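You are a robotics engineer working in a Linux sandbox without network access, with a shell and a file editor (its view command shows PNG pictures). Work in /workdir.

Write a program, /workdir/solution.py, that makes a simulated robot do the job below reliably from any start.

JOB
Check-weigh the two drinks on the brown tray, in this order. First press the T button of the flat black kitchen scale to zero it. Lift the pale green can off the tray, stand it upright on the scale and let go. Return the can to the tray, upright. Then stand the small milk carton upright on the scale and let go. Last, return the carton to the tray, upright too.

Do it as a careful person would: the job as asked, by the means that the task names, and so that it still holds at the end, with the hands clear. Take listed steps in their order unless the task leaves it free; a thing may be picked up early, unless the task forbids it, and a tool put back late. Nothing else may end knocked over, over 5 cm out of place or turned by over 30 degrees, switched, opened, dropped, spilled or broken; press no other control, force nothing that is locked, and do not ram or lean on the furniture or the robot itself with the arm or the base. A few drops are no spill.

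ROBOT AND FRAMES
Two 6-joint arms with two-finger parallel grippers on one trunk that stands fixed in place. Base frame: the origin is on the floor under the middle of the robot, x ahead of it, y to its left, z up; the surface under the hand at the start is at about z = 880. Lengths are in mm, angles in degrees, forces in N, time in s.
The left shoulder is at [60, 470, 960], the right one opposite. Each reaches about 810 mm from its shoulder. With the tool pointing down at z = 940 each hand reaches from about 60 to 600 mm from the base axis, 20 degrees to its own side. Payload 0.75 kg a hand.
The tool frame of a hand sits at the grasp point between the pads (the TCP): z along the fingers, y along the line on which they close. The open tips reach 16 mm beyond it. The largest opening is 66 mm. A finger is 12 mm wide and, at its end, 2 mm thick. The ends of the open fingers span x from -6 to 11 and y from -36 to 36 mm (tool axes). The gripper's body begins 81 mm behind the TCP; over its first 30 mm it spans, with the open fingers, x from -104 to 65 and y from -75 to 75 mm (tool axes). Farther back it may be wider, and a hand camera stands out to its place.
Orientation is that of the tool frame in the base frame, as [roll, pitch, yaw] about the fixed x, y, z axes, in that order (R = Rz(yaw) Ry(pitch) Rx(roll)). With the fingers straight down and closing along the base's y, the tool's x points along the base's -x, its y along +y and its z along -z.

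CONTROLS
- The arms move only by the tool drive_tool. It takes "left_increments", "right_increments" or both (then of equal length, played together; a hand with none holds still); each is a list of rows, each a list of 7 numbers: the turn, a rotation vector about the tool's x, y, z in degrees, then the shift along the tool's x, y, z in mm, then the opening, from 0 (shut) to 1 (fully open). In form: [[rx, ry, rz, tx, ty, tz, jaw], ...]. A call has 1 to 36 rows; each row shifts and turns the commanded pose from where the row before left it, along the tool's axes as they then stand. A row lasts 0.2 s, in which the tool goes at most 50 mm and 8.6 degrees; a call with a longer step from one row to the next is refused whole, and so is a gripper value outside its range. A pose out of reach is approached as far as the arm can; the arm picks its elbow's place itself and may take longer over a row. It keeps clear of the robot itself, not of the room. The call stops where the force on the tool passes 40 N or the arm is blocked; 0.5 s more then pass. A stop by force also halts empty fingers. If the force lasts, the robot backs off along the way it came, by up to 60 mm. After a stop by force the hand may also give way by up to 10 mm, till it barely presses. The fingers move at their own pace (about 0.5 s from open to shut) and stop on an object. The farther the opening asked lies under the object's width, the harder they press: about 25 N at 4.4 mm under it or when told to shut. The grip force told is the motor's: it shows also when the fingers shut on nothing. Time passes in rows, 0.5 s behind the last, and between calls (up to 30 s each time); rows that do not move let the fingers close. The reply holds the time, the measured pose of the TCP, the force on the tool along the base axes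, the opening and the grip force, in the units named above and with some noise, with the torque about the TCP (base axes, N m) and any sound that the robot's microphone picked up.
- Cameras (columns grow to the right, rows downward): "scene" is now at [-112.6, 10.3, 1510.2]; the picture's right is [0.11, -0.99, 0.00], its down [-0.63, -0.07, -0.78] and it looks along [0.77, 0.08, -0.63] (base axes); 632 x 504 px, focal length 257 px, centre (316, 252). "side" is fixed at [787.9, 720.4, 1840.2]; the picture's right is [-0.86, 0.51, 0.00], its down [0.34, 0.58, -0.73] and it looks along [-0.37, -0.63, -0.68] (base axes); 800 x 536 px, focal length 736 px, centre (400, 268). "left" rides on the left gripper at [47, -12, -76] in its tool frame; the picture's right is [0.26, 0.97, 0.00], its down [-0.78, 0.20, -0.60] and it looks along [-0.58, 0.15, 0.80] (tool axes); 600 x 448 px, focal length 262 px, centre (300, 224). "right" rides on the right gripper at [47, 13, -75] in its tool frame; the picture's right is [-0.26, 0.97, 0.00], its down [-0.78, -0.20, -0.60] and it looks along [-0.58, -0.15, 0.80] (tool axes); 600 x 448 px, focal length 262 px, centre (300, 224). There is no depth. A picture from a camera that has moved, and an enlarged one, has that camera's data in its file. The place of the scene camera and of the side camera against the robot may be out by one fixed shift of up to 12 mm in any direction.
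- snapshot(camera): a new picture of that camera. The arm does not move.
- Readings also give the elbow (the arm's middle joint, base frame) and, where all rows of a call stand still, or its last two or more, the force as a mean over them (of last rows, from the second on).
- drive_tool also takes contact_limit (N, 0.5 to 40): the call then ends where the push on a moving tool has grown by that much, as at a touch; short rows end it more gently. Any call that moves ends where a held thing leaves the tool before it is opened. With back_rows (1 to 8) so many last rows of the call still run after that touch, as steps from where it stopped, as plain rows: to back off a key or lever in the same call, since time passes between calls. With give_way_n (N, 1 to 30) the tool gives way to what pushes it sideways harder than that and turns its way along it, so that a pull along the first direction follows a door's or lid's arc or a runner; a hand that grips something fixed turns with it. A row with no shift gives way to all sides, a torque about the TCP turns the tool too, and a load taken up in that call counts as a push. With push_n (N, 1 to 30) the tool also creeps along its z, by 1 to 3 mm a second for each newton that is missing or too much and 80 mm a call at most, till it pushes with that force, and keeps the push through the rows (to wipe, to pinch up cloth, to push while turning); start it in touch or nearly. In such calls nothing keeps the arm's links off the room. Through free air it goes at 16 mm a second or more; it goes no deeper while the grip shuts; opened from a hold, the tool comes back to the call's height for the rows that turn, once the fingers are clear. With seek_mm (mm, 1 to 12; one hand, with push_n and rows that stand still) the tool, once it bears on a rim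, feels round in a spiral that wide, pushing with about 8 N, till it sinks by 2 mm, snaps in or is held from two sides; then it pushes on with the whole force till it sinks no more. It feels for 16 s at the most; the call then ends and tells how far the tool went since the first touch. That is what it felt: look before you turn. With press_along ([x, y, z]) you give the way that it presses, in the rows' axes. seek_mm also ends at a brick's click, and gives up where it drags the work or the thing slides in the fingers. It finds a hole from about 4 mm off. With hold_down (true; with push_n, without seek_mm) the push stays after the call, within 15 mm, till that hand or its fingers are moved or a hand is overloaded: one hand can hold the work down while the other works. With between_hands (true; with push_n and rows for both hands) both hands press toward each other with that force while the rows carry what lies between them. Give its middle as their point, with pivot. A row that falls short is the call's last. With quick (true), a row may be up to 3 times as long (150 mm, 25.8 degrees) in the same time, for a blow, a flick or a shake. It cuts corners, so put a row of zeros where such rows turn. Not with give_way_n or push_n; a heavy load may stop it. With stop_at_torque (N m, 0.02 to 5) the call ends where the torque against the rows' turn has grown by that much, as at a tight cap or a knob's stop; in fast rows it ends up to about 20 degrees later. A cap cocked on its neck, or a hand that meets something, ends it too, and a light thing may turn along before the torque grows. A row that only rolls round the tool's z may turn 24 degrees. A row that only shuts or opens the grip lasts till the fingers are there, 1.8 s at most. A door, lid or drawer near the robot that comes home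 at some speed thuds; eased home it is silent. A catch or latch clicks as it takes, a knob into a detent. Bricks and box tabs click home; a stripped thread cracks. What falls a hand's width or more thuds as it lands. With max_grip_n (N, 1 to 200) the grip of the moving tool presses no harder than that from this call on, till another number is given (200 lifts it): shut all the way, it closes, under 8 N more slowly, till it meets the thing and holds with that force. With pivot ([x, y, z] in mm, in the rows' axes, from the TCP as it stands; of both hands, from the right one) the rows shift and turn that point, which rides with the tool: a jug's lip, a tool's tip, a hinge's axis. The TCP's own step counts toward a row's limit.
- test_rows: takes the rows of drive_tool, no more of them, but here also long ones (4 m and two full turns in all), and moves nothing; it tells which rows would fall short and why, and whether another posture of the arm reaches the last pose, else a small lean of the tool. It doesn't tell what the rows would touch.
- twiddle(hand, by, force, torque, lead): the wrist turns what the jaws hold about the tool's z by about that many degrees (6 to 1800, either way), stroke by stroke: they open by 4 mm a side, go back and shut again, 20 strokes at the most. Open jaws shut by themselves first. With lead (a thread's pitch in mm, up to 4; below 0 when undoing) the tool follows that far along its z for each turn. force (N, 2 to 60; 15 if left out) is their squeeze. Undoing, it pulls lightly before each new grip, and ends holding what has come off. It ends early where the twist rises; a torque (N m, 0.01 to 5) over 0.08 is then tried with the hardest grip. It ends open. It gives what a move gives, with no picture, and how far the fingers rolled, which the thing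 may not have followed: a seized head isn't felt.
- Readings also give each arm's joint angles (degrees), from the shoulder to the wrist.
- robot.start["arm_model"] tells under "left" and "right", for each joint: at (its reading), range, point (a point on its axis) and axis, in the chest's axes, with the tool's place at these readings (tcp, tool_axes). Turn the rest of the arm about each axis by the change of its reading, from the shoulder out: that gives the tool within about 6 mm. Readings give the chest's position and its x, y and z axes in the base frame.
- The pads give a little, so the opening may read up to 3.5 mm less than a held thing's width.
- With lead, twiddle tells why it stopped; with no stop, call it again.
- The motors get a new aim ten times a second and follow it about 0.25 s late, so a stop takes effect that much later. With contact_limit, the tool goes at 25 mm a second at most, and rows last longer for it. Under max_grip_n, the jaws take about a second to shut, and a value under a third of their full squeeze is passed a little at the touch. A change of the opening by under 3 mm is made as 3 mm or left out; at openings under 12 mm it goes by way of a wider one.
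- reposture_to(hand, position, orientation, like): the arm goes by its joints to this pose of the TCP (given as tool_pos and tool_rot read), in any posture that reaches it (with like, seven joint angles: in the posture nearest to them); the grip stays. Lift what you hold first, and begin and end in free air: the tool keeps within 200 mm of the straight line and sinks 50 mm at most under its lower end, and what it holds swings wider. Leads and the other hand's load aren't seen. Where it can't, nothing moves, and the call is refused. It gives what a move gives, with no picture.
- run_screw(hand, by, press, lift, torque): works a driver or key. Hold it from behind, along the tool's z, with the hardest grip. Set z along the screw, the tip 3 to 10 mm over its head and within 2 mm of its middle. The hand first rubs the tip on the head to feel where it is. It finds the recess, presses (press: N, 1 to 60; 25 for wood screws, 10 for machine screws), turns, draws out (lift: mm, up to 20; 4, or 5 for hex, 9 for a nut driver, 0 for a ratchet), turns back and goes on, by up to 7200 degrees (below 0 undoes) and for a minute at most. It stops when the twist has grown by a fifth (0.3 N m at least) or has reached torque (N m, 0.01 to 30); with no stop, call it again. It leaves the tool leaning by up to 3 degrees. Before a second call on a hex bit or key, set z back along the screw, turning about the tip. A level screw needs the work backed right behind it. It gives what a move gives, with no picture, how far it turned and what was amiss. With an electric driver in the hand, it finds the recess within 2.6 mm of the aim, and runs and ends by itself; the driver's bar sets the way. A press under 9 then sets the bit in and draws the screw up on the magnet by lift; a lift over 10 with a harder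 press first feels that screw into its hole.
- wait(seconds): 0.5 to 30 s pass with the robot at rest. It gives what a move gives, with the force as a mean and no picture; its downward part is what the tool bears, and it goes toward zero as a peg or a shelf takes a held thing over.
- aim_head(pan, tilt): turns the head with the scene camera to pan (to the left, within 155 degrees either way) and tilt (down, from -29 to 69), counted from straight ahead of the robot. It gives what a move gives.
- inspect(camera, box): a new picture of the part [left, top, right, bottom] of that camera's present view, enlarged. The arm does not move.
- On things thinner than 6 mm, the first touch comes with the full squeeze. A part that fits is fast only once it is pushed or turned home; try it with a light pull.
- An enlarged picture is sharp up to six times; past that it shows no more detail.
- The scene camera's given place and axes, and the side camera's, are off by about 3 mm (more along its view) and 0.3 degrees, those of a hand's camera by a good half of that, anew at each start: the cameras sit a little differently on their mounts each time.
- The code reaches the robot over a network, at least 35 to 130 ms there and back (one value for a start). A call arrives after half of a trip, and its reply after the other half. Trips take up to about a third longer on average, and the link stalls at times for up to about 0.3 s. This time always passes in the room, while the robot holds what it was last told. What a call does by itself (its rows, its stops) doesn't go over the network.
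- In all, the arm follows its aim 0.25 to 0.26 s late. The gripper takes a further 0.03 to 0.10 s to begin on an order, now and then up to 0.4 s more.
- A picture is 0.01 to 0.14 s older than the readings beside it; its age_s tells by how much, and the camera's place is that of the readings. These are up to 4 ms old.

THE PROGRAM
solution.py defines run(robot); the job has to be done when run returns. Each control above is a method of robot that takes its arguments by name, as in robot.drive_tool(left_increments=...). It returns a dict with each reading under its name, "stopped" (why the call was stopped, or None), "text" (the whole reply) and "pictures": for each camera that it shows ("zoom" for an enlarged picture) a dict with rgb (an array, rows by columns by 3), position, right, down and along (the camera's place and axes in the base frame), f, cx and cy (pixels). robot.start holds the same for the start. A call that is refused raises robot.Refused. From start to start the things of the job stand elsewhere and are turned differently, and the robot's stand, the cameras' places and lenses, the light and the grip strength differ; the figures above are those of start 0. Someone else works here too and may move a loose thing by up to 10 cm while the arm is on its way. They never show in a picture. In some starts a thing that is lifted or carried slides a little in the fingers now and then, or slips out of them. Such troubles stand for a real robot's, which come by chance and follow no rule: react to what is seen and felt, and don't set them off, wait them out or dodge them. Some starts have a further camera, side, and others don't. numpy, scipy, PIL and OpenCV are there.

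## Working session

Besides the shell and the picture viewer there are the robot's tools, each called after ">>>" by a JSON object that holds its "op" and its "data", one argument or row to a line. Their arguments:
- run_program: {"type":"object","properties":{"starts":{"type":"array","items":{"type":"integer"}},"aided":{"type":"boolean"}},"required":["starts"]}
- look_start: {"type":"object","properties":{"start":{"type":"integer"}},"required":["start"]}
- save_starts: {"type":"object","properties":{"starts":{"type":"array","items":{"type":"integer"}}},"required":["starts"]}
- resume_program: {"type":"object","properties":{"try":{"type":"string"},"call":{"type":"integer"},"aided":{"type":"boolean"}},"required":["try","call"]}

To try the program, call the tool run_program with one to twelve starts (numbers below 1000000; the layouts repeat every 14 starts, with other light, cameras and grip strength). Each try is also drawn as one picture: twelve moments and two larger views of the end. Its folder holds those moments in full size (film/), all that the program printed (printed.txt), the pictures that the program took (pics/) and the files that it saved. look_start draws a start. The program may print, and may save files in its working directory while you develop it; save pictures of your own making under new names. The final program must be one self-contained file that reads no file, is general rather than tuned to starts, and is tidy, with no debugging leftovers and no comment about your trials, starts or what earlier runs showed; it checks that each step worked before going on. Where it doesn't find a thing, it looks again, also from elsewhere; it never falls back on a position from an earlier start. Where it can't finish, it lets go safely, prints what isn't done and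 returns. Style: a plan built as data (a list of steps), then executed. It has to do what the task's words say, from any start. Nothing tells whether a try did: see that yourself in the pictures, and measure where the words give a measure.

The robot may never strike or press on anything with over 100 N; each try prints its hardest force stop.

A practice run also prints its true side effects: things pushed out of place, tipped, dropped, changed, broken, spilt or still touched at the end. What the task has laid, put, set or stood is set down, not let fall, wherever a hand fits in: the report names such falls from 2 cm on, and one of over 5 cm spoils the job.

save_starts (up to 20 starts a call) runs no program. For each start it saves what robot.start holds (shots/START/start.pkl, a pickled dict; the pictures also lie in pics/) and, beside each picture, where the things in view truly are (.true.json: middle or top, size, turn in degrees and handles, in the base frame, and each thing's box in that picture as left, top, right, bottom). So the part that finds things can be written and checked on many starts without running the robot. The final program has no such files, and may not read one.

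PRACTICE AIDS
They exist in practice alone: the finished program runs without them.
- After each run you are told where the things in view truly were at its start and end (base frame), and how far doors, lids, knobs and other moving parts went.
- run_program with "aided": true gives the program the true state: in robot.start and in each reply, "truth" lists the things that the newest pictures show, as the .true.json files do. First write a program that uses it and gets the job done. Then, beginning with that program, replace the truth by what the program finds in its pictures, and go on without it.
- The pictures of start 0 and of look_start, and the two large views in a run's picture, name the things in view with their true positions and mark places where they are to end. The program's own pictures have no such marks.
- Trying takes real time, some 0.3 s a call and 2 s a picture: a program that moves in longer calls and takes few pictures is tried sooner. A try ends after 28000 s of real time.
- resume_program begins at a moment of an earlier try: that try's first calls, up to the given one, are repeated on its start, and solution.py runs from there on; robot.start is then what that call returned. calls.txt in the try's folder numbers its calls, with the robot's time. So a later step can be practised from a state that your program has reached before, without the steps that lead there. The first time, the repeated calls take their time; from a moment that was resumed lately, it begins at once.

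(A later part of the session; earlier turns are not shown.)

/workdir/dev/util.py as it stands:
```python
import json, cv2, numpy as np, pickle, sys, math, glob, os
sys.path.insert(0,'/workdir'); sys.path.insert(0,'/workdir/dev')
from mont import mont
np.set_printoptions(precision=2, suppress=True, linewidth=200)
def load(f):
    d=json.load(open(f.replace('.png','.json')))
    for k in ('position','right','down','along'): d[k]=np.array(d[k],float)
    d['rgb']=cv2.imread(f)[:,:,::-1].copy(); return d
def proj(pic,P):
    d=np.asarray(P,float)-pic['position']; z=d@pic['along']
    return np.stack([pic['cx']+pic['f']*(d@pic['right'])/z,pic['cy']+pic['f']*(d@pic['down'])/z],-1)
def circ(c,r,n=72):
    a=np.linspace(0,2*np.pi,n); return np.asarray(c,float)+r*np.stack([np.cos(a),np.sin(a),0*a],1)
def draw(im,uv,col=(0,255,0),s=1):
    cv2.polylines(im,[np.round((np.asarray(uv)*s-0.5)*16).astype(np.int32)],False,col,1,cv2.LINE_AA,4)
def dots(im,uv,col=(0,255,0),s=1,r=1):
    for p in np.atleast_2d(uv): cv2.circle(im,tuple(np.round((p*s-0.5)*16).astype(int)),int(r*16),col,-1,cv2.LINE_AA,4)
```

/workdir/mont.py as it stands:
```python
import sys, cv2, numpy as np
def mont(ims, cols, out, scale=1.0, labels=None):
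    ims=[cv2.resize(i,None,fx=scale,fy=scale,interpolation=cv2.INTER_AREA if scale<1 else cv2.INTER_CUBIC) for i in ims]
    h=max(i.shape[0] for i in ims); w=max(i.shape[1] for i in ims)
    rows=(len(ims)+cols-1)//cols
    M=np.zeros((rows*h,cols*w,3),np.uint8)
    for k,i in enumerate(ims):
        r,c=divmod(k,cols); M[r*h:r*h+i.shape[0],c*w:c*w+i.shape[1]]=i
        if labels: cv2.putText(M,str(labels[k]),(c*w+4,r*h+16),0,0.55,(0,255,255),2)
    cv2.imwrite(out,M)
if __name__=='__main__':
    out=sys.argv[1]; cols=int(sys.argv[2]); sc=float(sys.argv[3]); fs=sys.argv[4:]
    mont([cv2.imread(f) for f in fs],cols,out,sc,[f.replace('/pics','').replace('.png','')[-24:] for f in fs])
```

View /workdir/v/a.png

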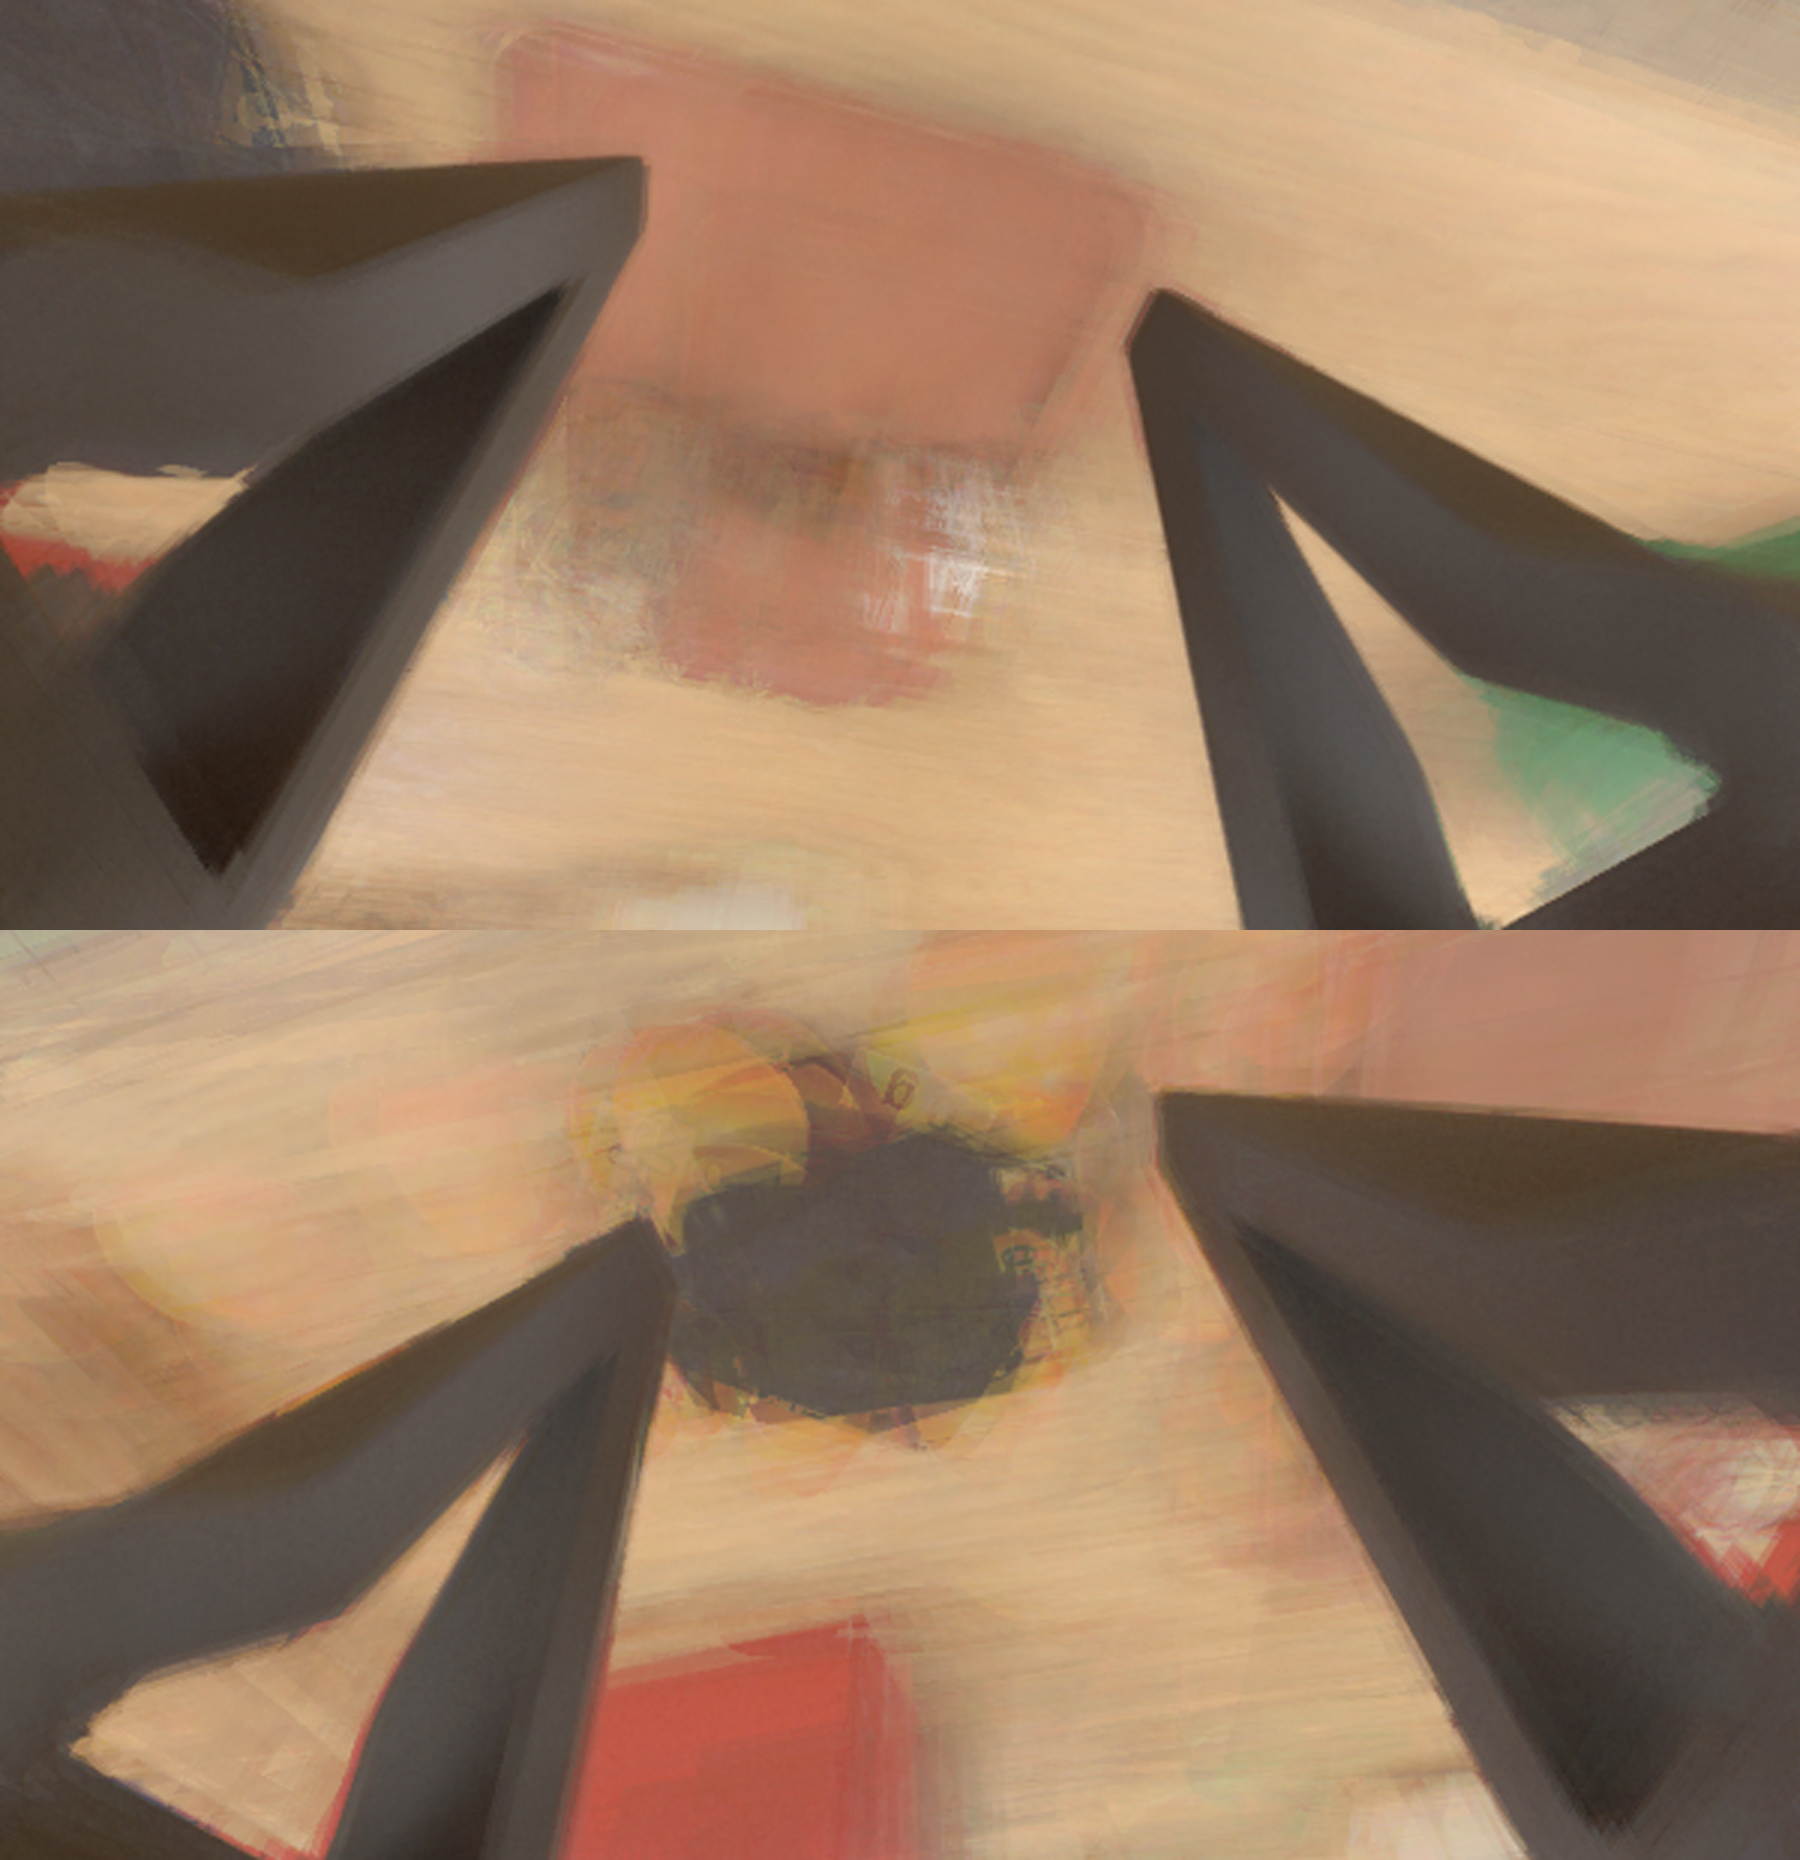

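```bash
cd /workdir; cat > dev/t8.py <<'E'
from util import *
from scipy.spatial.transform import Rotation as Rot
C={}
for h in ('left','right'):
    L=[]
    for i in range(20):
        s=pickle.load(open(f'shots/{i}/start.pkl','rb')); p=s['pictures'][h]
        R=Rot.from_euler('xyz',s[h+'_tool_rot'],degrees=True).as_matrix()
        L.append(np.r_[R.T@(p['position']-s[h+'_tool_pos']),R.T@p['right'],R.T@p['down'],R.T@p['along']])
    m=np.mean(L,0); print(h,m.round(4).tolist(),np.std(L,0)); C[h]=m
def bp(h,X,Y,y):
    m=C[h]; d=m[9:12]+(X/3-300)/261.7*m[3:6]+(90+Y/3-224)/261.7*m[6:9]
    return m[:3]+d*(y-m[1])/d[1]
def ray(h,X,Y):
    m=C[h]; return m[:3],m[9:12]+(X/3-300)/261.7*m[3:6]+(90+Y/3-224)/261.7*m[6:9]
for h,y,pts in (('left',-33,[(643,160),(642,235),(270,925),(0,197),(320,275)]),('left',33,[(1160,290),(1127,345),(1245,928),(1650,543),(1500,560)]),('right',-33,[(642,285),(676,345),(565,928),(120,570)]),('right',33,[(1160,165),(1158,230),(1530,928),(1800,205)])):
    print(h,y,[bp(h,*p,y) for p in pts])
# outer edge: intersection of the view planes of the two fingers (mirrored)
def plane(h,a,b,flip):
    o,d1=ray(h,*a); o,d2=ray(h,*b); n=np.cross(d1,d2); n/=np.linalg.norm(n); F=np.array([1,flip,1]); return n*F,(n@o)
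for name,Ls in (('outer',[('left',(630,156),(0,197),-1),('left',(1168,289),(1650,543),1),('right',(636,286),(120,570),-1),('right',(1170,163),(1800,205),1)]),
   ('lower',[('left',(642,235),(270,925),-1),('left',(1127,345),(1245,928),1),('right',(676,345),(565,928),-1),('right',(1158,230),(1530,928),1)])):
    P=[plane(*l) for l in Ls]; N=np.array([p[0] for p in P]); c=np.array([p[1] for p in P])
    for z in (15,0,-20,-40):
        x=np.linalg.lstsq(N[:,:2],c-N[:,2]*z,rcond=None)[0]; print(name,z,x,N[:,:2]@x+N[:,2]*z-c)
E
python3 dev/t8.py
```

```text
left [47.0644, -12.5759, -74.2981, 0.2559, 0.9667, 0.0004, -0.7756, 0.2055, -0.5969, -0.5771, 0.1524, 0.8023] [0.2  0.28 0.17 0.   0.   0.   0.   0.   0.   0.   0.   0.  ]
right [47.2503, 12.4023, -75.3301, -0.2559, 0.9667, 0.0, -0.7755, -0.2053, -0.5971, -0.5772, -0.1528, 0.8022] [0.41 0.35 0.2  0.   0.   0.   0.   0.   0.   0.   0.   0.  ]
left -33 [array([  9.18, -33.  ,  14.27]), array([ -1.43, -33.  ,  16.5 ]), array([ -7.48, -33.  , -57.32]), array([ 33.55, -33.  , -54.92]), array([ 25.07, -33.  , -43.45])]
left 33 [array([ 7.81, 33.  , 16.97]), array([-1.78, 33.  , 18.14]), array([-15.69,  33.  , -48.63]), array([ 27.73,  33.  , -45.81]), array([ 20.79,  33.  , -40.94])]
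right -33 [array([  8.29, -33.  ,  16.64]), array([ -1.9 , -33.  ,  17.45]), array([-16.54, -33.  , -49.36]), array([ 28.07, -33.  , -48.87])]
right 33 [array([ 8.81, 33.  , 12.93]), array([-0.99, 33.  , 16.26]), array([ -8.  ,  33.  , -58.26]), array([ 33.42,  33.  , -55.85])]
outer 15 [ 9.28 32.03] [-0.5  -0.02 -0.01 -0.49]
outer 0 [12.17 38.95] [-0.45  0.1   0.12 -0.43]
outer -20 [16.01 48.18] [-0.39  0.24  0.3  -0.34]
outer -40 [19.86 57.41] [-0.33  0.39  0.48 -0.25]
lower 15 [-3.78 33.89] [0.07 0.01 0.01 0.07]
lower 0 [-9.28 35.41] [0.03 0.07 0.07 0.04]
lower -20 [-16.61  37.43] [-0.02  0.15  0.15 -0.01]
lower -40 [-23.94  39.45] [-0.07  0.22  0.24 -0.06]
```

```bash
cd /workdir; mkdir -p src; cat > src/00_head.py <<'E'
"""Check-weigh a can and a milk carton from a tray on a kitchen scale.

Lengths are in mm and angles in degrees, in the robot's base frame unless said otherwise.
"""
import itertools
import math
from collections import namedtuple

import cv2
import numpy as np
from scipy.spatial.transform import Rotation

UP = np.array([0.0, 0.0, 1.0])


class Trouble(Exception):
    """A step cannot be finished."""


# ---------------------------------------------------------------- geometry

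Pose = namedtuple("Pose", "p R")


def unit(v):
    return v / np.linalg.norm(v, axis=-1, keepdims=True)


def turn(vector):
    """Rotation matrix of a rotation vector in degrees."""
    return cv2.Rodrigues(np.radians(np.asarray(vector, float)))[0]


def turn_of(R):
    """Rotation vector, in degrees, of a rotation matrix."""
    return Rotation.from_matrix(R).as_rotvec(degrees=True)


def wrap(angle, period=360.0):
    return (angle + period / 2) % period - period / 2


def heading(v):
    return math.degrees(math.atan2(v[1], v[0]))


def level(azimuth):
    return np.array([math.cos(math.radians(azimuth)), math.sin(math.radians(azimuth)), 0.0])


def pointing(azimuth, tilt):
    """Tool axes with the fingers closing level, leaning by tilt from straight down toward azimuth."""
    z = level(azimuth) * math.sin(math.radians(tilt)) - UP * math.cos(math.radians(tilt))
    y = level(azimuth + 90)
    return np.column_stack([np.cross(y, z), y, z])


def shifted(pose, by):
    return Pose(pose.p + by, pose.R)


def between(a, b, step, degrees):
    """Evenly spaced poses after a, up to and with b."""
    rotation = turn_of(b.R @ a.R.T)
    n = max(1, math.ceil(np.linalg.norm(b.p - a.p) / step), math.ceil(np.linalg.norm(rotation) / degrees))
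    return [Pose(a.p + (b.p - a.p) * k / n, turn(rotation * k / n) @ a.R) for k in range(1, n + 1)]


E
cat > src/10_motion.py <<'E'
# ---------------------------------------------------------------- the arms

JOINTS = [0, 1, 3, 4, 5, 6]         # of the seven that are told, these move
FULL_OPENING = 66.0


class Chain:
    """Kinematics of one arm, from the model that the robot tells."""

    def __init__(self, start, hand):
        model = start["arm_model"][hand]
        chest, axes = np.array(start["chest position"]), np.array(start["chest axes"])
        self.at = np.array(model["at"])[JOINTS]
        self.range = np.array(model["range"])[JOINTS]
        self.points = chest + np.array(model["point"])[JOINTS] @ axes
        self.axes = unit(np.array(model["axis"])[JOINTS] @ axes)
        self.tool = Pose(chest + np.array(model["tcp"]) @ axes,
                         Rotation.from_matrix((np.array(model["tool_axes"]) @ axes).T).as_matrix())
        self.shoulder, elbow, wrist = self.points[[1, 2, 4]]
        self.upper, self.fore = np.linalg.norm(elbow - self.shoulder), np.linalg.norm(wrist - elbow)
        self.hand = np.linalg.norm(self.tool.p - wrist)
        self.rest = self._arm_angles(wrist)
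        self.waist_sense = np.sign(self.axes[0, 2])

    def _arm_angles(self, wrist):
        """Heading, lean of the upper arm and bend of the elbow that bring the wrist there."""
        v = wrist - self.shoulder
        d = np.linalg.norm(v)
        inner = math.acos(np.clip((self.upper ** 2 + d * d - self.fore ** 2) / (2 * self.upper * d), -1, 1))
        bend = math.acos(np.clip((d * d - self.upper ** 2 - self.fore ** 2) / (2 * self.upper * self.fore), -1, 1))
        return np.array([heading(v), math.degrees(math.acos(v[2] / d) - inner), math.degrees(bend)])

    def arm_joints(self, pose):
        """The three joints that place the wrist."""
        change = wrap(self._arm_angles(pose.p - pose.R[:, 2] * self.hand) - self.rest)
        return self.at[:3] + change * [self.waist_sense, 1, 1]

    def carry(self, joints):
        """The rigid motion (shift, rotation) that these first joints give to the rest of the arm."""
        p, R = np.zeros(3), np.eye(3)
        for point, axis, change in zip(self.points, self.axes, joints - self.at[:len(joints)]):
            step = turn(axis * change)
            p, R = p + R @ (point - step @ point), R @ step
        return Pose(p, R)

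    def wrist_bend(self, pose):
        """Angle between the forearm and the tool; the wrist is singular at zero."""
        forearm = self.carry(self.arm_joints(pose)).R @ unit(self.points[4] - self.points[2])
        return math.degrees(math.acos(np.clip(forearm @ pose.R[:, 2], -1, 1)))

    def stretch(self, pose):
        return np.linalg.norm(pose.p - pose.R[:, 2] * self.hand - self.shoulder)

    def offset(self, pose, joints, change):
        """The pose after the first three joints have turned on by change."""
        a, b = self.carry(joints), self.carry(joints + change)
        R = b.R @ a.R.T
        return Pose(b.p + R @ (pose.p - a.p), R @ pose.R)


class Arm:
    """Moves one hand. The joints stick, so each is commanded ahead by the lag it has shown in that direction."""

    def __init__(self, link, hand):
        self.link, self.hand = link, hand
        self.chain = Chain(link.reading, hand)
        self.command = self.pose
        self.jaw = 1.0
        self.learnt = np.zeros((3, 2))          # correction of the lag: joint by direction (falling, rising)
        self.wrist_error = np.zeros(3)

    @property
    def pose(self):
        reading = self.link.reading
        return Pose(np.array(reading[self.hand + "_tool_pos"]),
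                    Rotation.from_euler("xyz", reading[self.hand + "_tool_rot"], degrees=True).as_matrix())

    @property
    def width(self):
        return self.link.reading[self.hand + "_gripper_width"]

    def lags(self, pose):
        """Lag of each arm joint in both directions; the shoulder's grows with the weight it holds out."""
        out = np.linalg.norm((pose.p - pose.R[:, 2] * self.chain.hand - self.chain.shoulder)[:2])
        lift = np.interp(out, [150, 410, 540], [0.7, 1.5, 2.4])
        return np.array([[-0.15, 0.15], [-lift, 0.4], [-0.35, 0.35]]) + self.learnt

    def drive(self, commands, **options):
        """Play these commanded poses, a row each; returns why the call was stopped, or None."""
        rows, poses, last = [], [], self.command
        for command in commands:
            for pose in between(last, command, 46, 8):
                rows.append([*turn_of(last.R.T @ pose.R), *(last.R.T @ (pose.p - last.p)), self.jaw])
                poses.append(pose)
                last = pose
        for first in range(0, len(rows), 36):
            batch = [[float(v) for v in row] for row in rows[first:first + 36]]
            stopped = self.link.call("drive_tool", **{self.hand + "_increments": batch}, **options)["stopped"]
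            self.command = poses[first + len(batch) - 1]
            if stopped:
                self.command = self.pose
                return stopped
        return None

    def follow(self, waypoints, step=25.0, degrees=5.0, **options):
        """Go through the waypoints on straight lines; returns why the move was stopped, or None."""
        path = [self.pose]
        for waypoint in waypoints:
            path += between(path[-1], waypoint, step, degrees)
        joints = [self.chain.arm_joints(pose) for pose in path]
        sense, turned_at, commands = np.zeros(3), joints[0].copy(), []
        for pose, q in zip(path[1:], joints[1:]):
            moved = np.abs(q - turned_at) > 0.04
            sense[moved], turned_at[moved] = np.sign(q - turned_at)[moved], q[moved]
            lags = self.lags(pose)
            lead = lags.mean(1) + sense * (lags[:, 1] - lags[:, 0]) / 2
            commands.append(self._wrist_ahead(self.chain.offset(pose, q, lead)))
        slack = self._wrist_ahead(self.chain.offset(path[-1], joints[-1], lags.mean(1)))
        stopped = self.drive(commands + [commands[-1]] * 2 + [slack], **options)
        if not stopped:
            short = np.clip(joints[-1] - self.chain.arm_joints(self.pose), -0.6, 0.6)
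            for joint in np.flatnonzero(sense):
                self.learnt[joint, int(sense[joint] > 0)] += 0.8 * short[joint]
        return stopped

    def _wrist_ahead(self, pose):
        return pose


E
cat > dev/e5.py <<'E'
np.set_printoptions(precision=1, suppress=True, linewidth=200)
class Link:
    def __init__(s,robot): s.robot=robot; s.reading=robot.start
    def call(s,name,**kw):
        r=getattr(s.robot,name)(**kw)
        if 'left_tool_pos' in r: s.reading=r
        return r
def run(robot):
    L=Link(robot); A=Arm(L,'left'); B=Arm(L,'right')
    B.follow([Pose(np.array([190,-340,1120.]),pointing(0,0))])
    rng=np.random.default_rng(1)
    for P,az,tilt in (([470,80,1080],-15,55),([400,-160,1040],-60,60),([480,250,1060],0,55)):
        for k in range(5):
            T=Pose(np.array(P,float)+rng.uniform(-1,1,3)*[15,15,5]+[0,0,15*(k%2)],pointing(az,tilt))
            s=''
            for i in range(4):
                A.follow([T],step=15 if k else 25)
                e=pointing(az,0).T@(A.pose.p-T.p)
                s+=f" | {e} q{np.round(A.chain.arm_joints(A.pose)-A.chain.arm_joints(T),1)} r{np.linalg.norm(turn_of(A.pose.R@T.R.T)):.1f}"
            print(s)
        print(A.learnt.round(2).tolist(),L.reading['left_joint angles'],A.chain.arm_joints(A.pose),A.chain.wrist_bend(A.pose))
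E
cat src/00_head.py src/10_motion.py dev/e5.py > solution.py
```

```text
(no output)
```

>>> {"op": "run_program", "data": {
  "starts": [0],
  "aided": true
}}

```text
start 0: the program ran to its end; ended at 95 s after 61 calls; force stops 0; side effects: none; picture: runs/006_start0/film.png
truly, at the start (base frame, mm): kitchen scale tare button middle [359.0, -286.0, 899.0], slid to -0.0 (shut 0.0, open 2.0); empty soda can middle [480.0, 70.0, 945.0], turned -90.0 degrees; kitchen scale middle [375.0, -185.0, 889.0], turned -42.0 degrees; mess tray middle [480.0, 120.0, 890.0], turned 0.0 degrees; chocolate milk carton middle [480.0, 200.0, 933.0], turned -90.0 degrees
truly, at the end (base frame, mm): kitchen scale tare button middle [359.0, -286.0, 899.0], slid to -0.0 (shut 0.0, open 2.0); empty soda can middle [480.0, 70.0, 945.0], turned -90.0 degrees; kitchen scale middle [375.0, -185.0, 889.0], turned -42.0 degrees; mess tray middle [480.0, 120.0, 890.0], turned 0.0 degrees; chocolate milk carton middle [480.0, 200.0, 933.0], turned -90.0 degrees; orange middle [366.0, -659.0, 921.0], turned -101.0 degrees
truly, parts that move: kitchen scale tare button slides from 0 (shut) to 2 (open) mm: -0 at the start, -0 to -0 on the way, -0 at the end
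   0.1 -0.1] r0.4 | [ 0.5 -0.4  1.2] q[0.  0.  0.1] r0.4 | [ 0.5 -0.4 -0.4] q[ 0.1  0.  -0.2] r0.5 | [ 0.9 -0.2  1.8] q[0.1 0.1 0. ] r0.5
 | [ 0.4 -1.3  0.6] q[-0.  -0.1  0.1] r0.6 | [ 0.9 -2.1  1. ] q[0.1 0.  0.1] r0.5 | [ 0.6 -0.4  1. ] q[-0.  -0.   0.1] r0.5 | [ 0.6 -0.7 -0. ] q[-0.  -0.1  0. ] r0.5
 | [-0.2 -0.7 -0.1] q[-0.   0.1 -0.4] r0.5 | [0.4 0.  2.1] q[-0.1  0.1  0. ] r0.5 | [ 0.4 -1.   1.3] q[ 0.   0.1 -0.1] r0.4 | [ 1.  -0.6 -0.3] q[ 0.1 -0.1 -0. ] r0.6
[[0.11, -0.03], [-0.13, 0.24], [0.04, -0.01]] [54.0, 12.4, 0.0, 86.4, -47.3, 44.2, 63.4] [54.  12.4 86.6] 44.03006215262171
 | [ 0.5 -2.3  2.4] q[0.2 0.1 0.1] r0.5 | [ 1.4 -0.9 -2.8] q[ 0.1 -0.5  0.3] r0.1 | [ 1.1  0.7 -5.5] q[-0.  -0.4 -0.3] r0.1 | [ 1.1 -0.1  8. ] q[-0.   0.1  0.9] r0.8
 | [ 0.1  1.8 -0.3] q[-0.   0.  -0.1] r0.4 | [ 0.3 -0.2 -2.1] q[-0.   0.  -0.5] r0.1 | [0.6 0.1 0.5] q[ 0.   0.1 -0.4] r0.5 | [0.8 0.  2.4] q[-0.  -0.   0.2] r0.5
 | [ 0.3 -0.5  3.5] q[-0.1  0.2 -0.1] r0.7 | [0.5 0.4 1. ] q[-0.1 -0.1  0.2] r0.3 | [ 0.2 -0.   3.1] q[-0.   0.3 -0.2] r0.6 | [1.  0.1 1. ] q[-0.  -0.1 -0. ] r0.5
 | [-0.7 -2.1  2. ] q[ 0.1  0.4 -0.5] r0.6 | [-0.3  0.1  4.9] q[0.1 0.3 0.2] r0.4 | [ 0.8 -0.5 -0.7] q[ 0.1 -0.  -0.3] r0.5 | [ 0.8  0.1 -2.4] q[-0.  -0.1 -0.4] r0.3
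 | [ 1.3 -0.2  4.3] q[ 0.1  0.1 -0. ] r1.0 | [ 1.3 -0.4  2.3] q[ 0.1 -0.2  0.5] r0.4 | [2.1 0.6 5.8] q[-0.1 -0.1  0.8] r1.0 | [1.3 1.3 3.7] q[-0.1 -0.1  0.6] r0.6
[[0.02, -0.05], [0.06, -0.05], [0.03, 0.15]] [63.2, 43.2, 0.0, 46.0, -5.5, 31.6, 6.2] [63.2 43.2 45.9] 31.645541432836445
 | [3.3 0.8 3.2] q[-0.  -0.4  0.6] r0.8 | [2.6 0.5 1.4] q[-0.  -0.4  0.4] r0.7 | [ 1.3  0.3 -1.1] q[-0.1 -0.4  0.1] r0.7 | [ 0.2 -0.7  1.4] q[-0.2  0.1 -0.1] r0.8
 | [-1.5 -0.1  1.7] q[-0.3  0.3 -0.3] r0.8 | [-0.2 -0.7  0.6] q[-0.1  0.1 -0.2] r0.6 | [ 0.7 -1.7  1.7] q[ 0.1  0.2 -0.1] r0.9 | [ 1.9 -0.1  1.7] q[-0.  -0.2  0.3] r0.7
 | [-0.7 -1.6  0.4] q[-0.2  0.2 -0.3] r0.7 | [ 1.6 -1.9  1.4] q[ 0.1 -0.1  0.1] r0.7 | [ 0.7 -1.4  3.4] q[-0.   0.2  0.2] r0.7 | [ 0.3 -2.1 -0.1] q[-0.1 -0.  -0.2] r0.8
 | [ 1.  -1.5  1.7] q[-0.  -0.   0.2] r0.8 | [ 0.7 -1.5  0.2] q[-0.1 -0.1  0.1] r0.8 | [ 1.  -1.4  0.6] q[-0.  -0.1  0. ] r0.8 | [ 1.2 -2.1  0.8] q[ 0.2  0.  -0. ] r0.6
 | [ 1.3 -1.7  0.6] q[ 0.2  0.  -0.1] r0.5 | [ 2.2 -1.5  3.2] q[ 0.1 -0.   0.2] r0.9 | [ 0.3 -1.5 -1.3] q[ 0.1 -0.  -0.3] r0.8 | [0.5 0.3 1.4] q[-0.1 -0.   0.1] r0.7
[[0.14, 0.05], [0.02, 0.47], [-0.0, -0.39]] [41.1, -0.7, 0.0, 106.7, -54.1, 41.3, 73.3] [ 41.2  -0.6 106.7] 41.344036176022676
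```

```bash
cd /workdir; cat > src/20_shapes.py <<'E'
# ---------------------------------------------------------------- shapes
# Each shape has its origin in the middle of its foot. edges(eye) gives the points of the edges that an eye
# at that place (in the shape's own frame) sees, with their directions and weights.

Edges = namedtuple("Edges", "points ways weights")


def line(a, b, weight=1.0, pitch=3.0):
    a, b = np.asarray(a, float), np.asarray(b, float)
    n = max(2, round(np.linalg.norm(b - a) / pitch))
    points = a + (b - a) * ((np.arange(n) + 0.5) / n)[:, None]
    return Edges(points, np.tile(unit(b - a), (n, 1)), np.full(n, weight))


def arc(centre, radius, middle=0.0, half=180.0, weight=1.0, pitch=3.0):
    n = max(2, round(radius * math.radians(2 * half) / pitch))
    a = np.radians(middle + half * ((2 * np.arange(n) + 1) / n - 1))
    points = np.asarray(centre, float) + radius * np.stack([np.cos(a), np.sin(a), 0 * a], 1)
    return Edges(points, np.stack([-np.sin(a), np.cos(a), 0 * a], 1), np.full(n, weight))


def joined(parts):
    return Edges(*(np.concatenate(column) for column in zip(*parts)))


def rounded_outline(half_x, half_y, radius, z, pitch):
    x, y = half_x - radius, half_y - radius
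    parts = [line([half_x, -y, z], [half_x, y, z], pitch=pitch), line([x, half_y, z], [-x, half_y, z], pitch=pitch),
             line([-half_x, y, z], [-half_x, -y, z], pitch=pitch), line([-x, -half_y, z], [x, -half_y, z], pitch=pitch)]
    for sx, sy in itertools.product((1, -1), repeat=2):
        parts.append(arc([sx * x, sy * y, z], radius, heading([sx, sy]), 45, pitch=pitch))
    return joined(parts)


def box_corners(half_x, half_y, low, high):
    return np.array(list(itertools.product((-half_x, half_x), (-half_y, half_y), (low, high))), float)


class Can:
    name = "can"
    radius, height = 33.0, 122.0
    symmetry = 0
    hull = np.concatenate([arc([0, 0, z], r, pitch=12).points for r, z in ((26, 0), (33, 12), (33, 105), (27.6, 122))])

    @staticmethod
    def edges(eye):
        facing, away = heading(eye), math.hypot(eye[0], eye[1])
        half = math.degrees(math.acos(min(1.0, 33 / max(away, 1.0))))
        parts = [arc([0, 0, 121.3], 27.3, facing, 180 if eye[2] > 122 else half, 1.0)]
        if half > 20:
            parts += [arc([0, 0, 113], 29.1, facing, half, 2.0), arc([0, 0, 104.4], 33, facing, half - 5, 0.7),
                      arc([0, 0, 16.2], 33, facing, half - 5, 0.7)]
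            for side in (level(facing - half), level(facing + half)):
                parts.append(line(33 * side + 14 * UP, 33 * side + 103 * UP))
        return joined(parts)


class Carton:
    """At no turn its fin runs along y."""
    name = "carton"
    radius, height = 40.0, 98.0
    symmetry = 180
    half, eaves, ridge = 28.2, 66.3, 89.4
    hull = np.concatenate([box_corners(half, half, 0, eaves), box_corners(1, half, ridge, height)])

    @classmethod
    def edges(cls, eye):
        a, e, r, h = cls.half, cls.eaves, cls.ridge, cls.height
        wall = {s: s * eye[0] > a + 3 for s in (1, -1)}
        gable = {s: s * eye[1] > a + 3 for s in (1, -1)}
        roof = {s: (s * eye[0] - a) * (r - e) + (eye[2] - e) * a > 0 for s in (1, -1)}
        parts = [line([0, -a, h - 0.3], [0, a, h - 0.3])]
        for s in (1, -1):
            parts.append(line([0, s * a, r], [0, s * a, h]))
            if wall[s]:
                parts.append(line([s * a, -a, 0], [s * a, a, 0], 0.6))
            if wall[s] or roof[s]:
                parts.append(line([s * a, -a, e], [s * a, a, e]))
            if roof[s] and s * eye[0] > 20:
                parts.append(line([s, -a, r], [s, a, r], 0.5))
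            if gable[s]:
                parts += [line([-a, s * a, 0], [a, s * a, 0], 0.6), line([-a, s * a, e], [a, s * a, e], 0.6)]
            for t in (1, -1):
                if wall[s] or gable[t]:
                    parts.append(line([s * a, t * a, 0], [s * a, t * a, e], 0.4 if wall[s] and gable[t] else 1.0))
                if gable[t] or roof[s] and (s * eye[0] > -10 or t * eye[1] > 0):
                    parts.append(line([s * a, t * a, e], [s, t * a, r]))
        return joined(parts)


class Scale:
    """Its display lies at the -y end, with the T button beside it."""
    name = "scale"
    half_x, half_y, height = 85.0, 110.0, 18.0
    symmetry = 360
    button, display = np.array([55.0, -86.0, 21.0]), np.array([0.0, -86.5, 18.3])
    hull = box_corners(half_x - 6, half_y - 6, 10, height)

    @classmethod
    def edges(cls, eye):
        rim = rounded_outline(cls.half_x, cls.half_y, 20, cls.height - 0.5, 6)
        near = np.sum(np.cross(rim.ways, UP) * (eye - rim.points), 1) > 0
        rim.points[near, 2] = 12.0
        corners = [cls.display + [x * 30.5, y * 12.2, 0] for x, y in ((1, 1), (-1, 1), (-1, -1), (1, -1))]
        display = [line(a, b, pitch=4) for a, b in zip(corners, corners[1:] + corners[:1])]
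        return joined([rim, *display, arc(cls.button, 9, weight=0.5)])


class Tray:
    name = "tray"
    half_x, half_y, height, floor = 175.0, 125.0, 20.0, 4.0
    symmetry = 180
    hull = box_corners(half_x - 8, half_y - 8, floor, height)

    @classmethod
    def edges(cls, eye):
        return rounded_outline(cls.half_x, cls.half_y, 25, cls.height - 1, 8)


def finger_outline(side, width):
    """Root, tip, tip and root corner of one finger as its hand's camera sees it, in the tool frame."""
    corners = np.array([[19.9, 24.4, -40.0], [8.3, 0.0, 17.0], [-2.6, 0.7, 19.0], [-23.9, 6.5, -40.0]])
    return (corners + [0, width / 2, 0]) * [1, side, 1]


E
cat > src/30_vision.py <<'E'
# ---------------------------------------------------------------- pictures

Fit = namedtuple("Fit", "pose score seen")


class View:
    """A picture with its camera. Parts of it that are known to be hidden count for nothing."""

    def __init__(self, picture, shift=0.0):
        self.rgb = np.ascontiguousarray(picture["rgb"][..., :3])
        self.eye = np.asarray(picture["position"], float) + shift
        self.axes = np.array([picture["right"], picture["down"], picture["along"]], float)
        self.f, self.centre = picture["f"], np.array([picture["cx"], picture["cy"]])
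        self.free = np.ones(self.rgb.shape[:2], np.float32)
        self._fields = {}

    def project(self, points):
        v = (points - self.eye) @ self.axes.T
        return self.centre + self.f * v[..., :2] / np.maximum(v[..., 2:], 1.0)

    def mm_per_pixel(self, point):
        return max((point - self.eye) @ self.axes[2], 20.0) / self.f

    def outline(self, points, grow=0):
        """Mask of the convex hull of these points."""
        mask = np.zeros(self.free.shape, np.uint8)
        hull = cv2.convexHull(np.clip(self.project(points) - 0.5, -9000, 9000).round().astype(np.int32))
        cv2.fillConvexPoly(mask, hull, 1)
        if grow:
            cv2.polylines(mask, [hull], True, 1, 2 * int(grow))
        return mask > 0

    def hide(self, points, grow=4):
        self.free[self.outline(points, grow)] = 0

    @staticmethod
    def sample(image, pixels):
        flat = pixels.reshape(-1, 2).astype(np.float32) - 0.5
        rows = np.pad(flat, ((0, -len(flat) % 1024), (0, 0))).reshape(-1, 1024, 2)
        values = cv2.remap(image, rows, None, cv2.INTER_LINEAR, borderValue=0)
        return values.reshape(-1, *image.shape[2:])[:len(flat)].reshape(*pixels.shape[:-1], *image.shape[2:])

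    def field(self, blur):
        """Direction of the edge at each pixel, as a doubled angle; its length is near 1 at any clear edge."""
        blur = 2 ** (round(2 * math.log2(max(blur, 0.7))) / 2)
        if blur not in self._fields:
            if not self._fields:
                image = cv2.GaussianBlur(np.log(self.rgb.astype(np.float32) + 25), (0, 0), 1.0)
                gx, gy = cv2.Sobel(image, -1, 1, 0, scale=1 / 8), cv2.Sobel(image, -1, 0, 1, scale=1 / 8)
                xx, yy, xy = (gx * gx).sum(2), (gy * gy).sum(2), (gx * gy).sum(2)
                size = np.sqrt(xx + yy) + 1e-6
                self._fields[0] = np.dstack([xx - yy, 2 * xy]) / (size * (size + 0.05))[..., None]
            self._fields[blur] = cv2.GaussianBlur(self._fields[0], (0, 0), blur) * math.hypot(1, blur / 1.6)
        return self._fields[blur]

    def normals(self, points, ways):
        """Where these edge points appear, and the direction across each edge."""
        pixels = self.project(points)
        along = self.project(points + 0.1 * ways) - pixels + 1e-9
        return pixels, unit(along[..., ::-1] * [1, -1])

    def agreement(self, pixels, normals, blur):
        nx, ny = normals[..., 0], normals[..., 1]
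        field = self.sample(self.field(blur), pixels)
        return np.tanh(field[..., 0] * (nx * nx - ny * ny) + field[..., 1] * 2 * nx * ny) * self.sample(self.free, pixels)


def placed(edges_of, pose, view):
    edges = edges_of(pose.R.T @ (view.eye - pose.p))
    return Edges(edges.points @ pose.R.T + pose.p, edges.ways @ pose.R.T, edges.weights)


def hull_of(shape, pose):
    return shape.hull @ pose.R.T + pose.p


def grid(*axes):
    """All points of a lattice; each axis is given as (half extent, step)."""
    return np.array(list(itertools.product(*(np.arange(-(h // s) * s, h + 1e-6, s) for h, s in axes))))


def shift_scores(view, edges_of, pose, shifts, blur_mm, most=160):
    """How well the edges agree with the picture for each shift of the pose."""
    edges = placed(edges_of, pose, view)
    every = max(1, round(len(edges.points) / most))
    points, ways, weights = (column[::every] for column in edges)
    normals = view.normals(points, ways)[1]
    pixels = view.project((points + shifts[:, None]).astype(np.float32))
    agreement = view.agreement(pixels, normals, blur_mm / view.mm_per_pixel(pose.p))
    return agreement @ weights / np.maximum(view.sample(view.free, pixels) @ weights, 0.35 * weights.sum())


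def refine(view, edges_of, pose, slack, reach_mm=5.0):
    """Pull the edges onto the picture's. Slack is how far the pose may be out: three shifts and three turns."""
    first, slack = pose, np.maximum(slack, 1e-3)
    scale = view.mm_per_pixel(placed(edges_of, pose, view).points.mean(0))
    for reach in np.geomspace(max(reach_mm / scale, 3.0), 2.5, 8):
        edges = placed(edges_of, pose, view)
        pivot = edges.points.mean(0)
        pixels, normals = view.normals(edges.points, edges.ways)
        offsets = np.linspace(-reach, reach, 25)
        across = view.agreement(pixels[:, None] + offsets[:, None] * normals[:, None], normals[:, None], reach / 5)
        across = np.maximum(across, 0) * (1 - 0.5 * (offsets / reach) ** 2)
        best = across.argmax(1)
        strength, miss = across.max(1), offsets[best]
        moves = [np.tile(axis, (len(pixels), 1)) for axis in np.eye(3)]
        moves += [np.cross(np.radians(axis), edges.points - pivot) for axis in np.eye(3)]
        slopes = np.stack([np.sum((view.project(edges.points + 0.1 * m) - pixels) * normals, 1) * 10 for m in moves], 1)
        drift = np.r_[pivot - (first.p + first.R @ pose.R.T @ (pivot - pose.p)), turn_of(pose.R @ first.R.T)]
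        step = np.zeros(6)
        for _ in range(4):
            weights = edges.weights * strength ** 2 / (1 + ((miss - slopes @ step) / (0.3 * reach)) ** 2) ** 2
            weights = weights / (1 + reach / 3)
            step = np.linalg.solve(slopes.T @ (slopes * weights[:, None]) + np.diag(slack ** -2.0),
                                   slopes.T @ (weights * miss) - drift / slack ** 2)
        R = turn(step[3:])
        pose = Pose(pivot + step[:3] + R @ (pose.p - pivot), R @ pose.R)
    return judged(view, edges_of, pose)


def judged(view, edges_of, pose):
    """The pose with the agreement of its edges, and the share of them that is in view."""
    edges = placed(edges_of, pose, view)
    pixels, normals = view.normals(edges.points, edges.ways)
    seen = view.sample(view.free, pixels) @ edges.weights
    blur = max(1.0, 0.4 / view.mm_per_pixel(edges.points.mean(0)))
    return Fit(pose, view.agreement(pixels, normals, blur) @ edges.weights / max(seen, 1e-6), seen / edges.weights.sum())


def search(view, edges_of, guesses, shifts, slack, blur_mm, tries=4):
    """Best fit near any of the guessed poses, shifted by any of the shifts."""
    scores = np.array([shift_scores(view, edges_of, guess, shifts, blur_mm) for guess in guesses])
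    fits = []
    for _ in range(tries):
        which, where = np.unravel_index(scores.argmax(), scores.shape)
        fits.append(refine(view, edges_of, shifted(guesses[which], shifts[where]), slack, 2.5 * blur_mm))
        scores[:, np.linalg.norm(shifts - shifts[where], axis=1) < 4 * blur_mm] = -1
    return max(fits, key=lambda fit: fit.score * min(1.0, fit.seen / 0.35))


def finger_edges(width):
    def edges(_):
        outlines = [finger_outline(side, width) for side in (1, -1)]
        return joined([line(a, b, pitch=pitch) for outline in outlines
                       for a, b, pitch in zip(outline, outline[1:], (2.0, 0.7, 2.0))])
    return edges


def mount_error(picture, tool, width):
    """Where the hand's camera truly sits against the fingers: a shift in the tool frame, and its score."""
    fit = search(View(picture), finger_edges(width), [tool], grid((5, 1), (5, 1), (6, 1.5)) @ tool.R.T,
                 [5, 5, 5, 0, 0, 0], 0.6, tries=2)
    return tool.R.T @ (tool.p - fit.pose.p), fit.score


def hand_view(picture, tool, width, mount):
    view = View(picture, tool.R @ mount)
    for side in (1, -1):
        outline = finger_outline(side, width)
        roots = outline[[0, 3]] + 0.25 * (outline[[0, 3]] - outline[[1, 2]])
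        view.hide(np.concatenate([outline, roots, roots + [0, 40 * side, 0]]) @ tool.R.T + tool.p)
    return view


E
cat > dev/lib.py <<'E'
from util import *
import time
exec(''.join(open(f).read() for f in sorted(glob.glob('/workdir/src/[0-4]*.py'))))
def tool_of(r,h): return Pose(np.array(r[h+'_tool_pos']),Rotation.from_euler('xyz',r[h+'_tool_rot'],degrees=True).as_matrix())
def show(view,items,s=1.0,crop=None):
    im=view.rgb[:,:,::-1].copy(); im[view.free==0]=im[view.free==0]//2+np.array([60,0,0],np.uint8)
    im=cv2.resize(im,None,fx=s,fy=s,interpolation=cv2.INTER_CUBIC)
    for e,p in items: dots(im,view.project(placed(e,p,view).points),s=s,r=0.8)
    return im
def truth(d,n):
    T={}
    for f in glob.glob(f'{d}/pics/000*.true.json'):
        for t in json.load(open(f))['things']: T[t['name']]=t
    return T
def tpose(t): return Pose(np.array([*t['centre'][:2],t['foot_top_z'][0]]),turn([0,0,t['yaw']]))
E
cat > dev/t9.py <<'E'
from lib import *
ims=[]; E={'left':[],'right':[]}
for i in range(20):
    s=pickle.load(open(f'shots/{i}/start.pkl','rb')); o=''
    for h in ('left','right'):
        t=tool_of(s,h); t0=time.time(); m,sc=mount_error(s['pictures'][h],t,66); E[h].append(m)
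        o+=f' {h} {m} {sc:.2f} {time.time()-t0:.2f}s'
        if i<3: ims.append(show(View(s['pictures'][h],t.R@m),[(finger_edges(66),t)],2)[200:700,200:1000])
    print(i,o)
for h in E: print(np.mean(E[h],0),np.std(E[h],0))
s=pickle.load(open(f'shots/0/start.pkl','rb')); m,_=mount_error(s['pictures']['left'],tool_of(s,'left'),66)
def tool_from_pic(p,h):
    s=pickle.load(open(f'shots/0/start.pkl','rb')); t=tool_of(s,h); q=s['pictures'][h]
    A=np.array([q['right'],q['down'],q['along']]).T; B=np.array([p['right'],p['down'],p['along']]).T; R=B@A.T
    return Pose(p['position']+R@(t.p-q['position']),R@t.R)
for f in ('002_start0/pics/015_left','002_start0/pics/020_left','003_start0/pics/009_left'):
    p=load(f'runs/{f}.png'); v=hand_view(p,tool_from_pic(p,'left'),66,m); t0=time.time()
    fit=search(v,Can.edges,[Pose(np.array([480,70,884.]),np.eye(3))],grid((24,3),(24,3),(24,3)),[20,20,20,4,4,0],1.5)
    print(fit.pose.p+fit.pose.R@[0,0,110],turn_of(fit.pose.R),fit.score,fit.seen,time.time()-t0); ims.append(show(v,[(Can.edges,fit.pose)],2)[:500,200:1000])
mont(ims,3,'v/a.png',0.8)
E
python3 dev/t9.py
```

```text
0  left [-0.97  0.27 -2.35] 0.74 0.08s right [ 1.08  2.34 -2.13] 0.61 0.07s
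1  left [-0.42  0.13 -1.5 ] 0.74 0.06s right [0.27 1.98 1.73] 0.67 0.05s
2  left [ 0.59 -0.71 -0.42] 0.74 0.05s right [ 0.71 -0.82  2.59] 0.70 0.05s
3  left [ 0.26 -0.06 -0.5 ] 0.72 0.05s right [-0.95  0.05  0.59] 0.71 0.05s
4  left [ 0.58 -0.75 -2.26] 0.72 0.05s right [ 0.15 -0.24  0.76] 0.66 0.05s
5  left [-0.68  1.16  3.13] 0.71 0.05s right [0.69 0.65 3.16] 0.59 0.05s
6  left [ 0.34 -0.07 -3.88] 0.74 0.05s right [ 1.1  -0.41 -0.79] 0.75 0.05s
7  left [-0.58 -0.82 -1.94] 0.73 0.05s right [ 0.08 -2.02  4.25] 0.71 0.05s
8  left [ 0.49  0.31 -2.93] 0.73 0.05s right [-2.85  0.2   3.02] 0.66 0.05s
9  left [-0.1  -0.76 -1.51] 0.73 0.05s right [-0.1  -1.51  0.9 ] 0.66 0.05s
10  left [-1.29 -1.41 -2.69] 0.69 0.05s right [-0.34  0.19  2.59] 0.68 0.05s
11  left [ 1.63  1.16 -1.18] 0.73 0.05s right [ 0.71  0.37 -1.5 ] 0.72 0.05s
12  left [-1.56  1.24 -1.34] 0.75 0.05s right [-1.69 -1.19  1.11] 0.67 0.05s
13  left [0.58 0.99 0.01] 0.73 0.05s right [-1.11  0.61  3.02] 0.66 0.05s
14  left [0.14 1.3  0.06] 0.70 0.05s right [-1.15 -0.14  3.21] 0.67 0.05s
15  left [ 0.53 -0.98 -1.73] 0.73 0.05s right [ 0.73 -0.62  0.73] 0.66 0.05s
16  left [ 2.   -1.06 -3.4 ] 0.72 0.05s right [-1.18  1.04 -0.7 ] 0.67 0.05s
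17  left [-3.07  2.17  4.13] 0.73 0.05s right [ 1.15 -0.51  0.63] 0.67 0.05s
18  left [-0.84  0.42  0.85] 0.72 0.05s right [-0.73  0.59  0.45] 0.64 0.05s
19  left [ 0.49  0.77 -3.27] 0.73 0.05s right [ 2.03 -0.78 -1.26] 0.61 0.05s
[-0.09  0.17 -1.14] [1.11 0.96 2.01]
[-0.07 -0.01  1.12] [1.15 1.04 1.75]
[479.65  65.91 993.94] [ 1.66 -0.94 -0.  ] 0.4818225160001919 0.7249232041587903 0.15833091735839844
[474.94  65.78 994.22] [0.64 0.23 0.  ] 0.47715700585697507 0.7484089817483189 0.1237955093383789
[473.33  64.59 994.19] [ 0.86 -1.68 -0.  ] 0.5270425455566915 0.7325 0.12324070930480957
```

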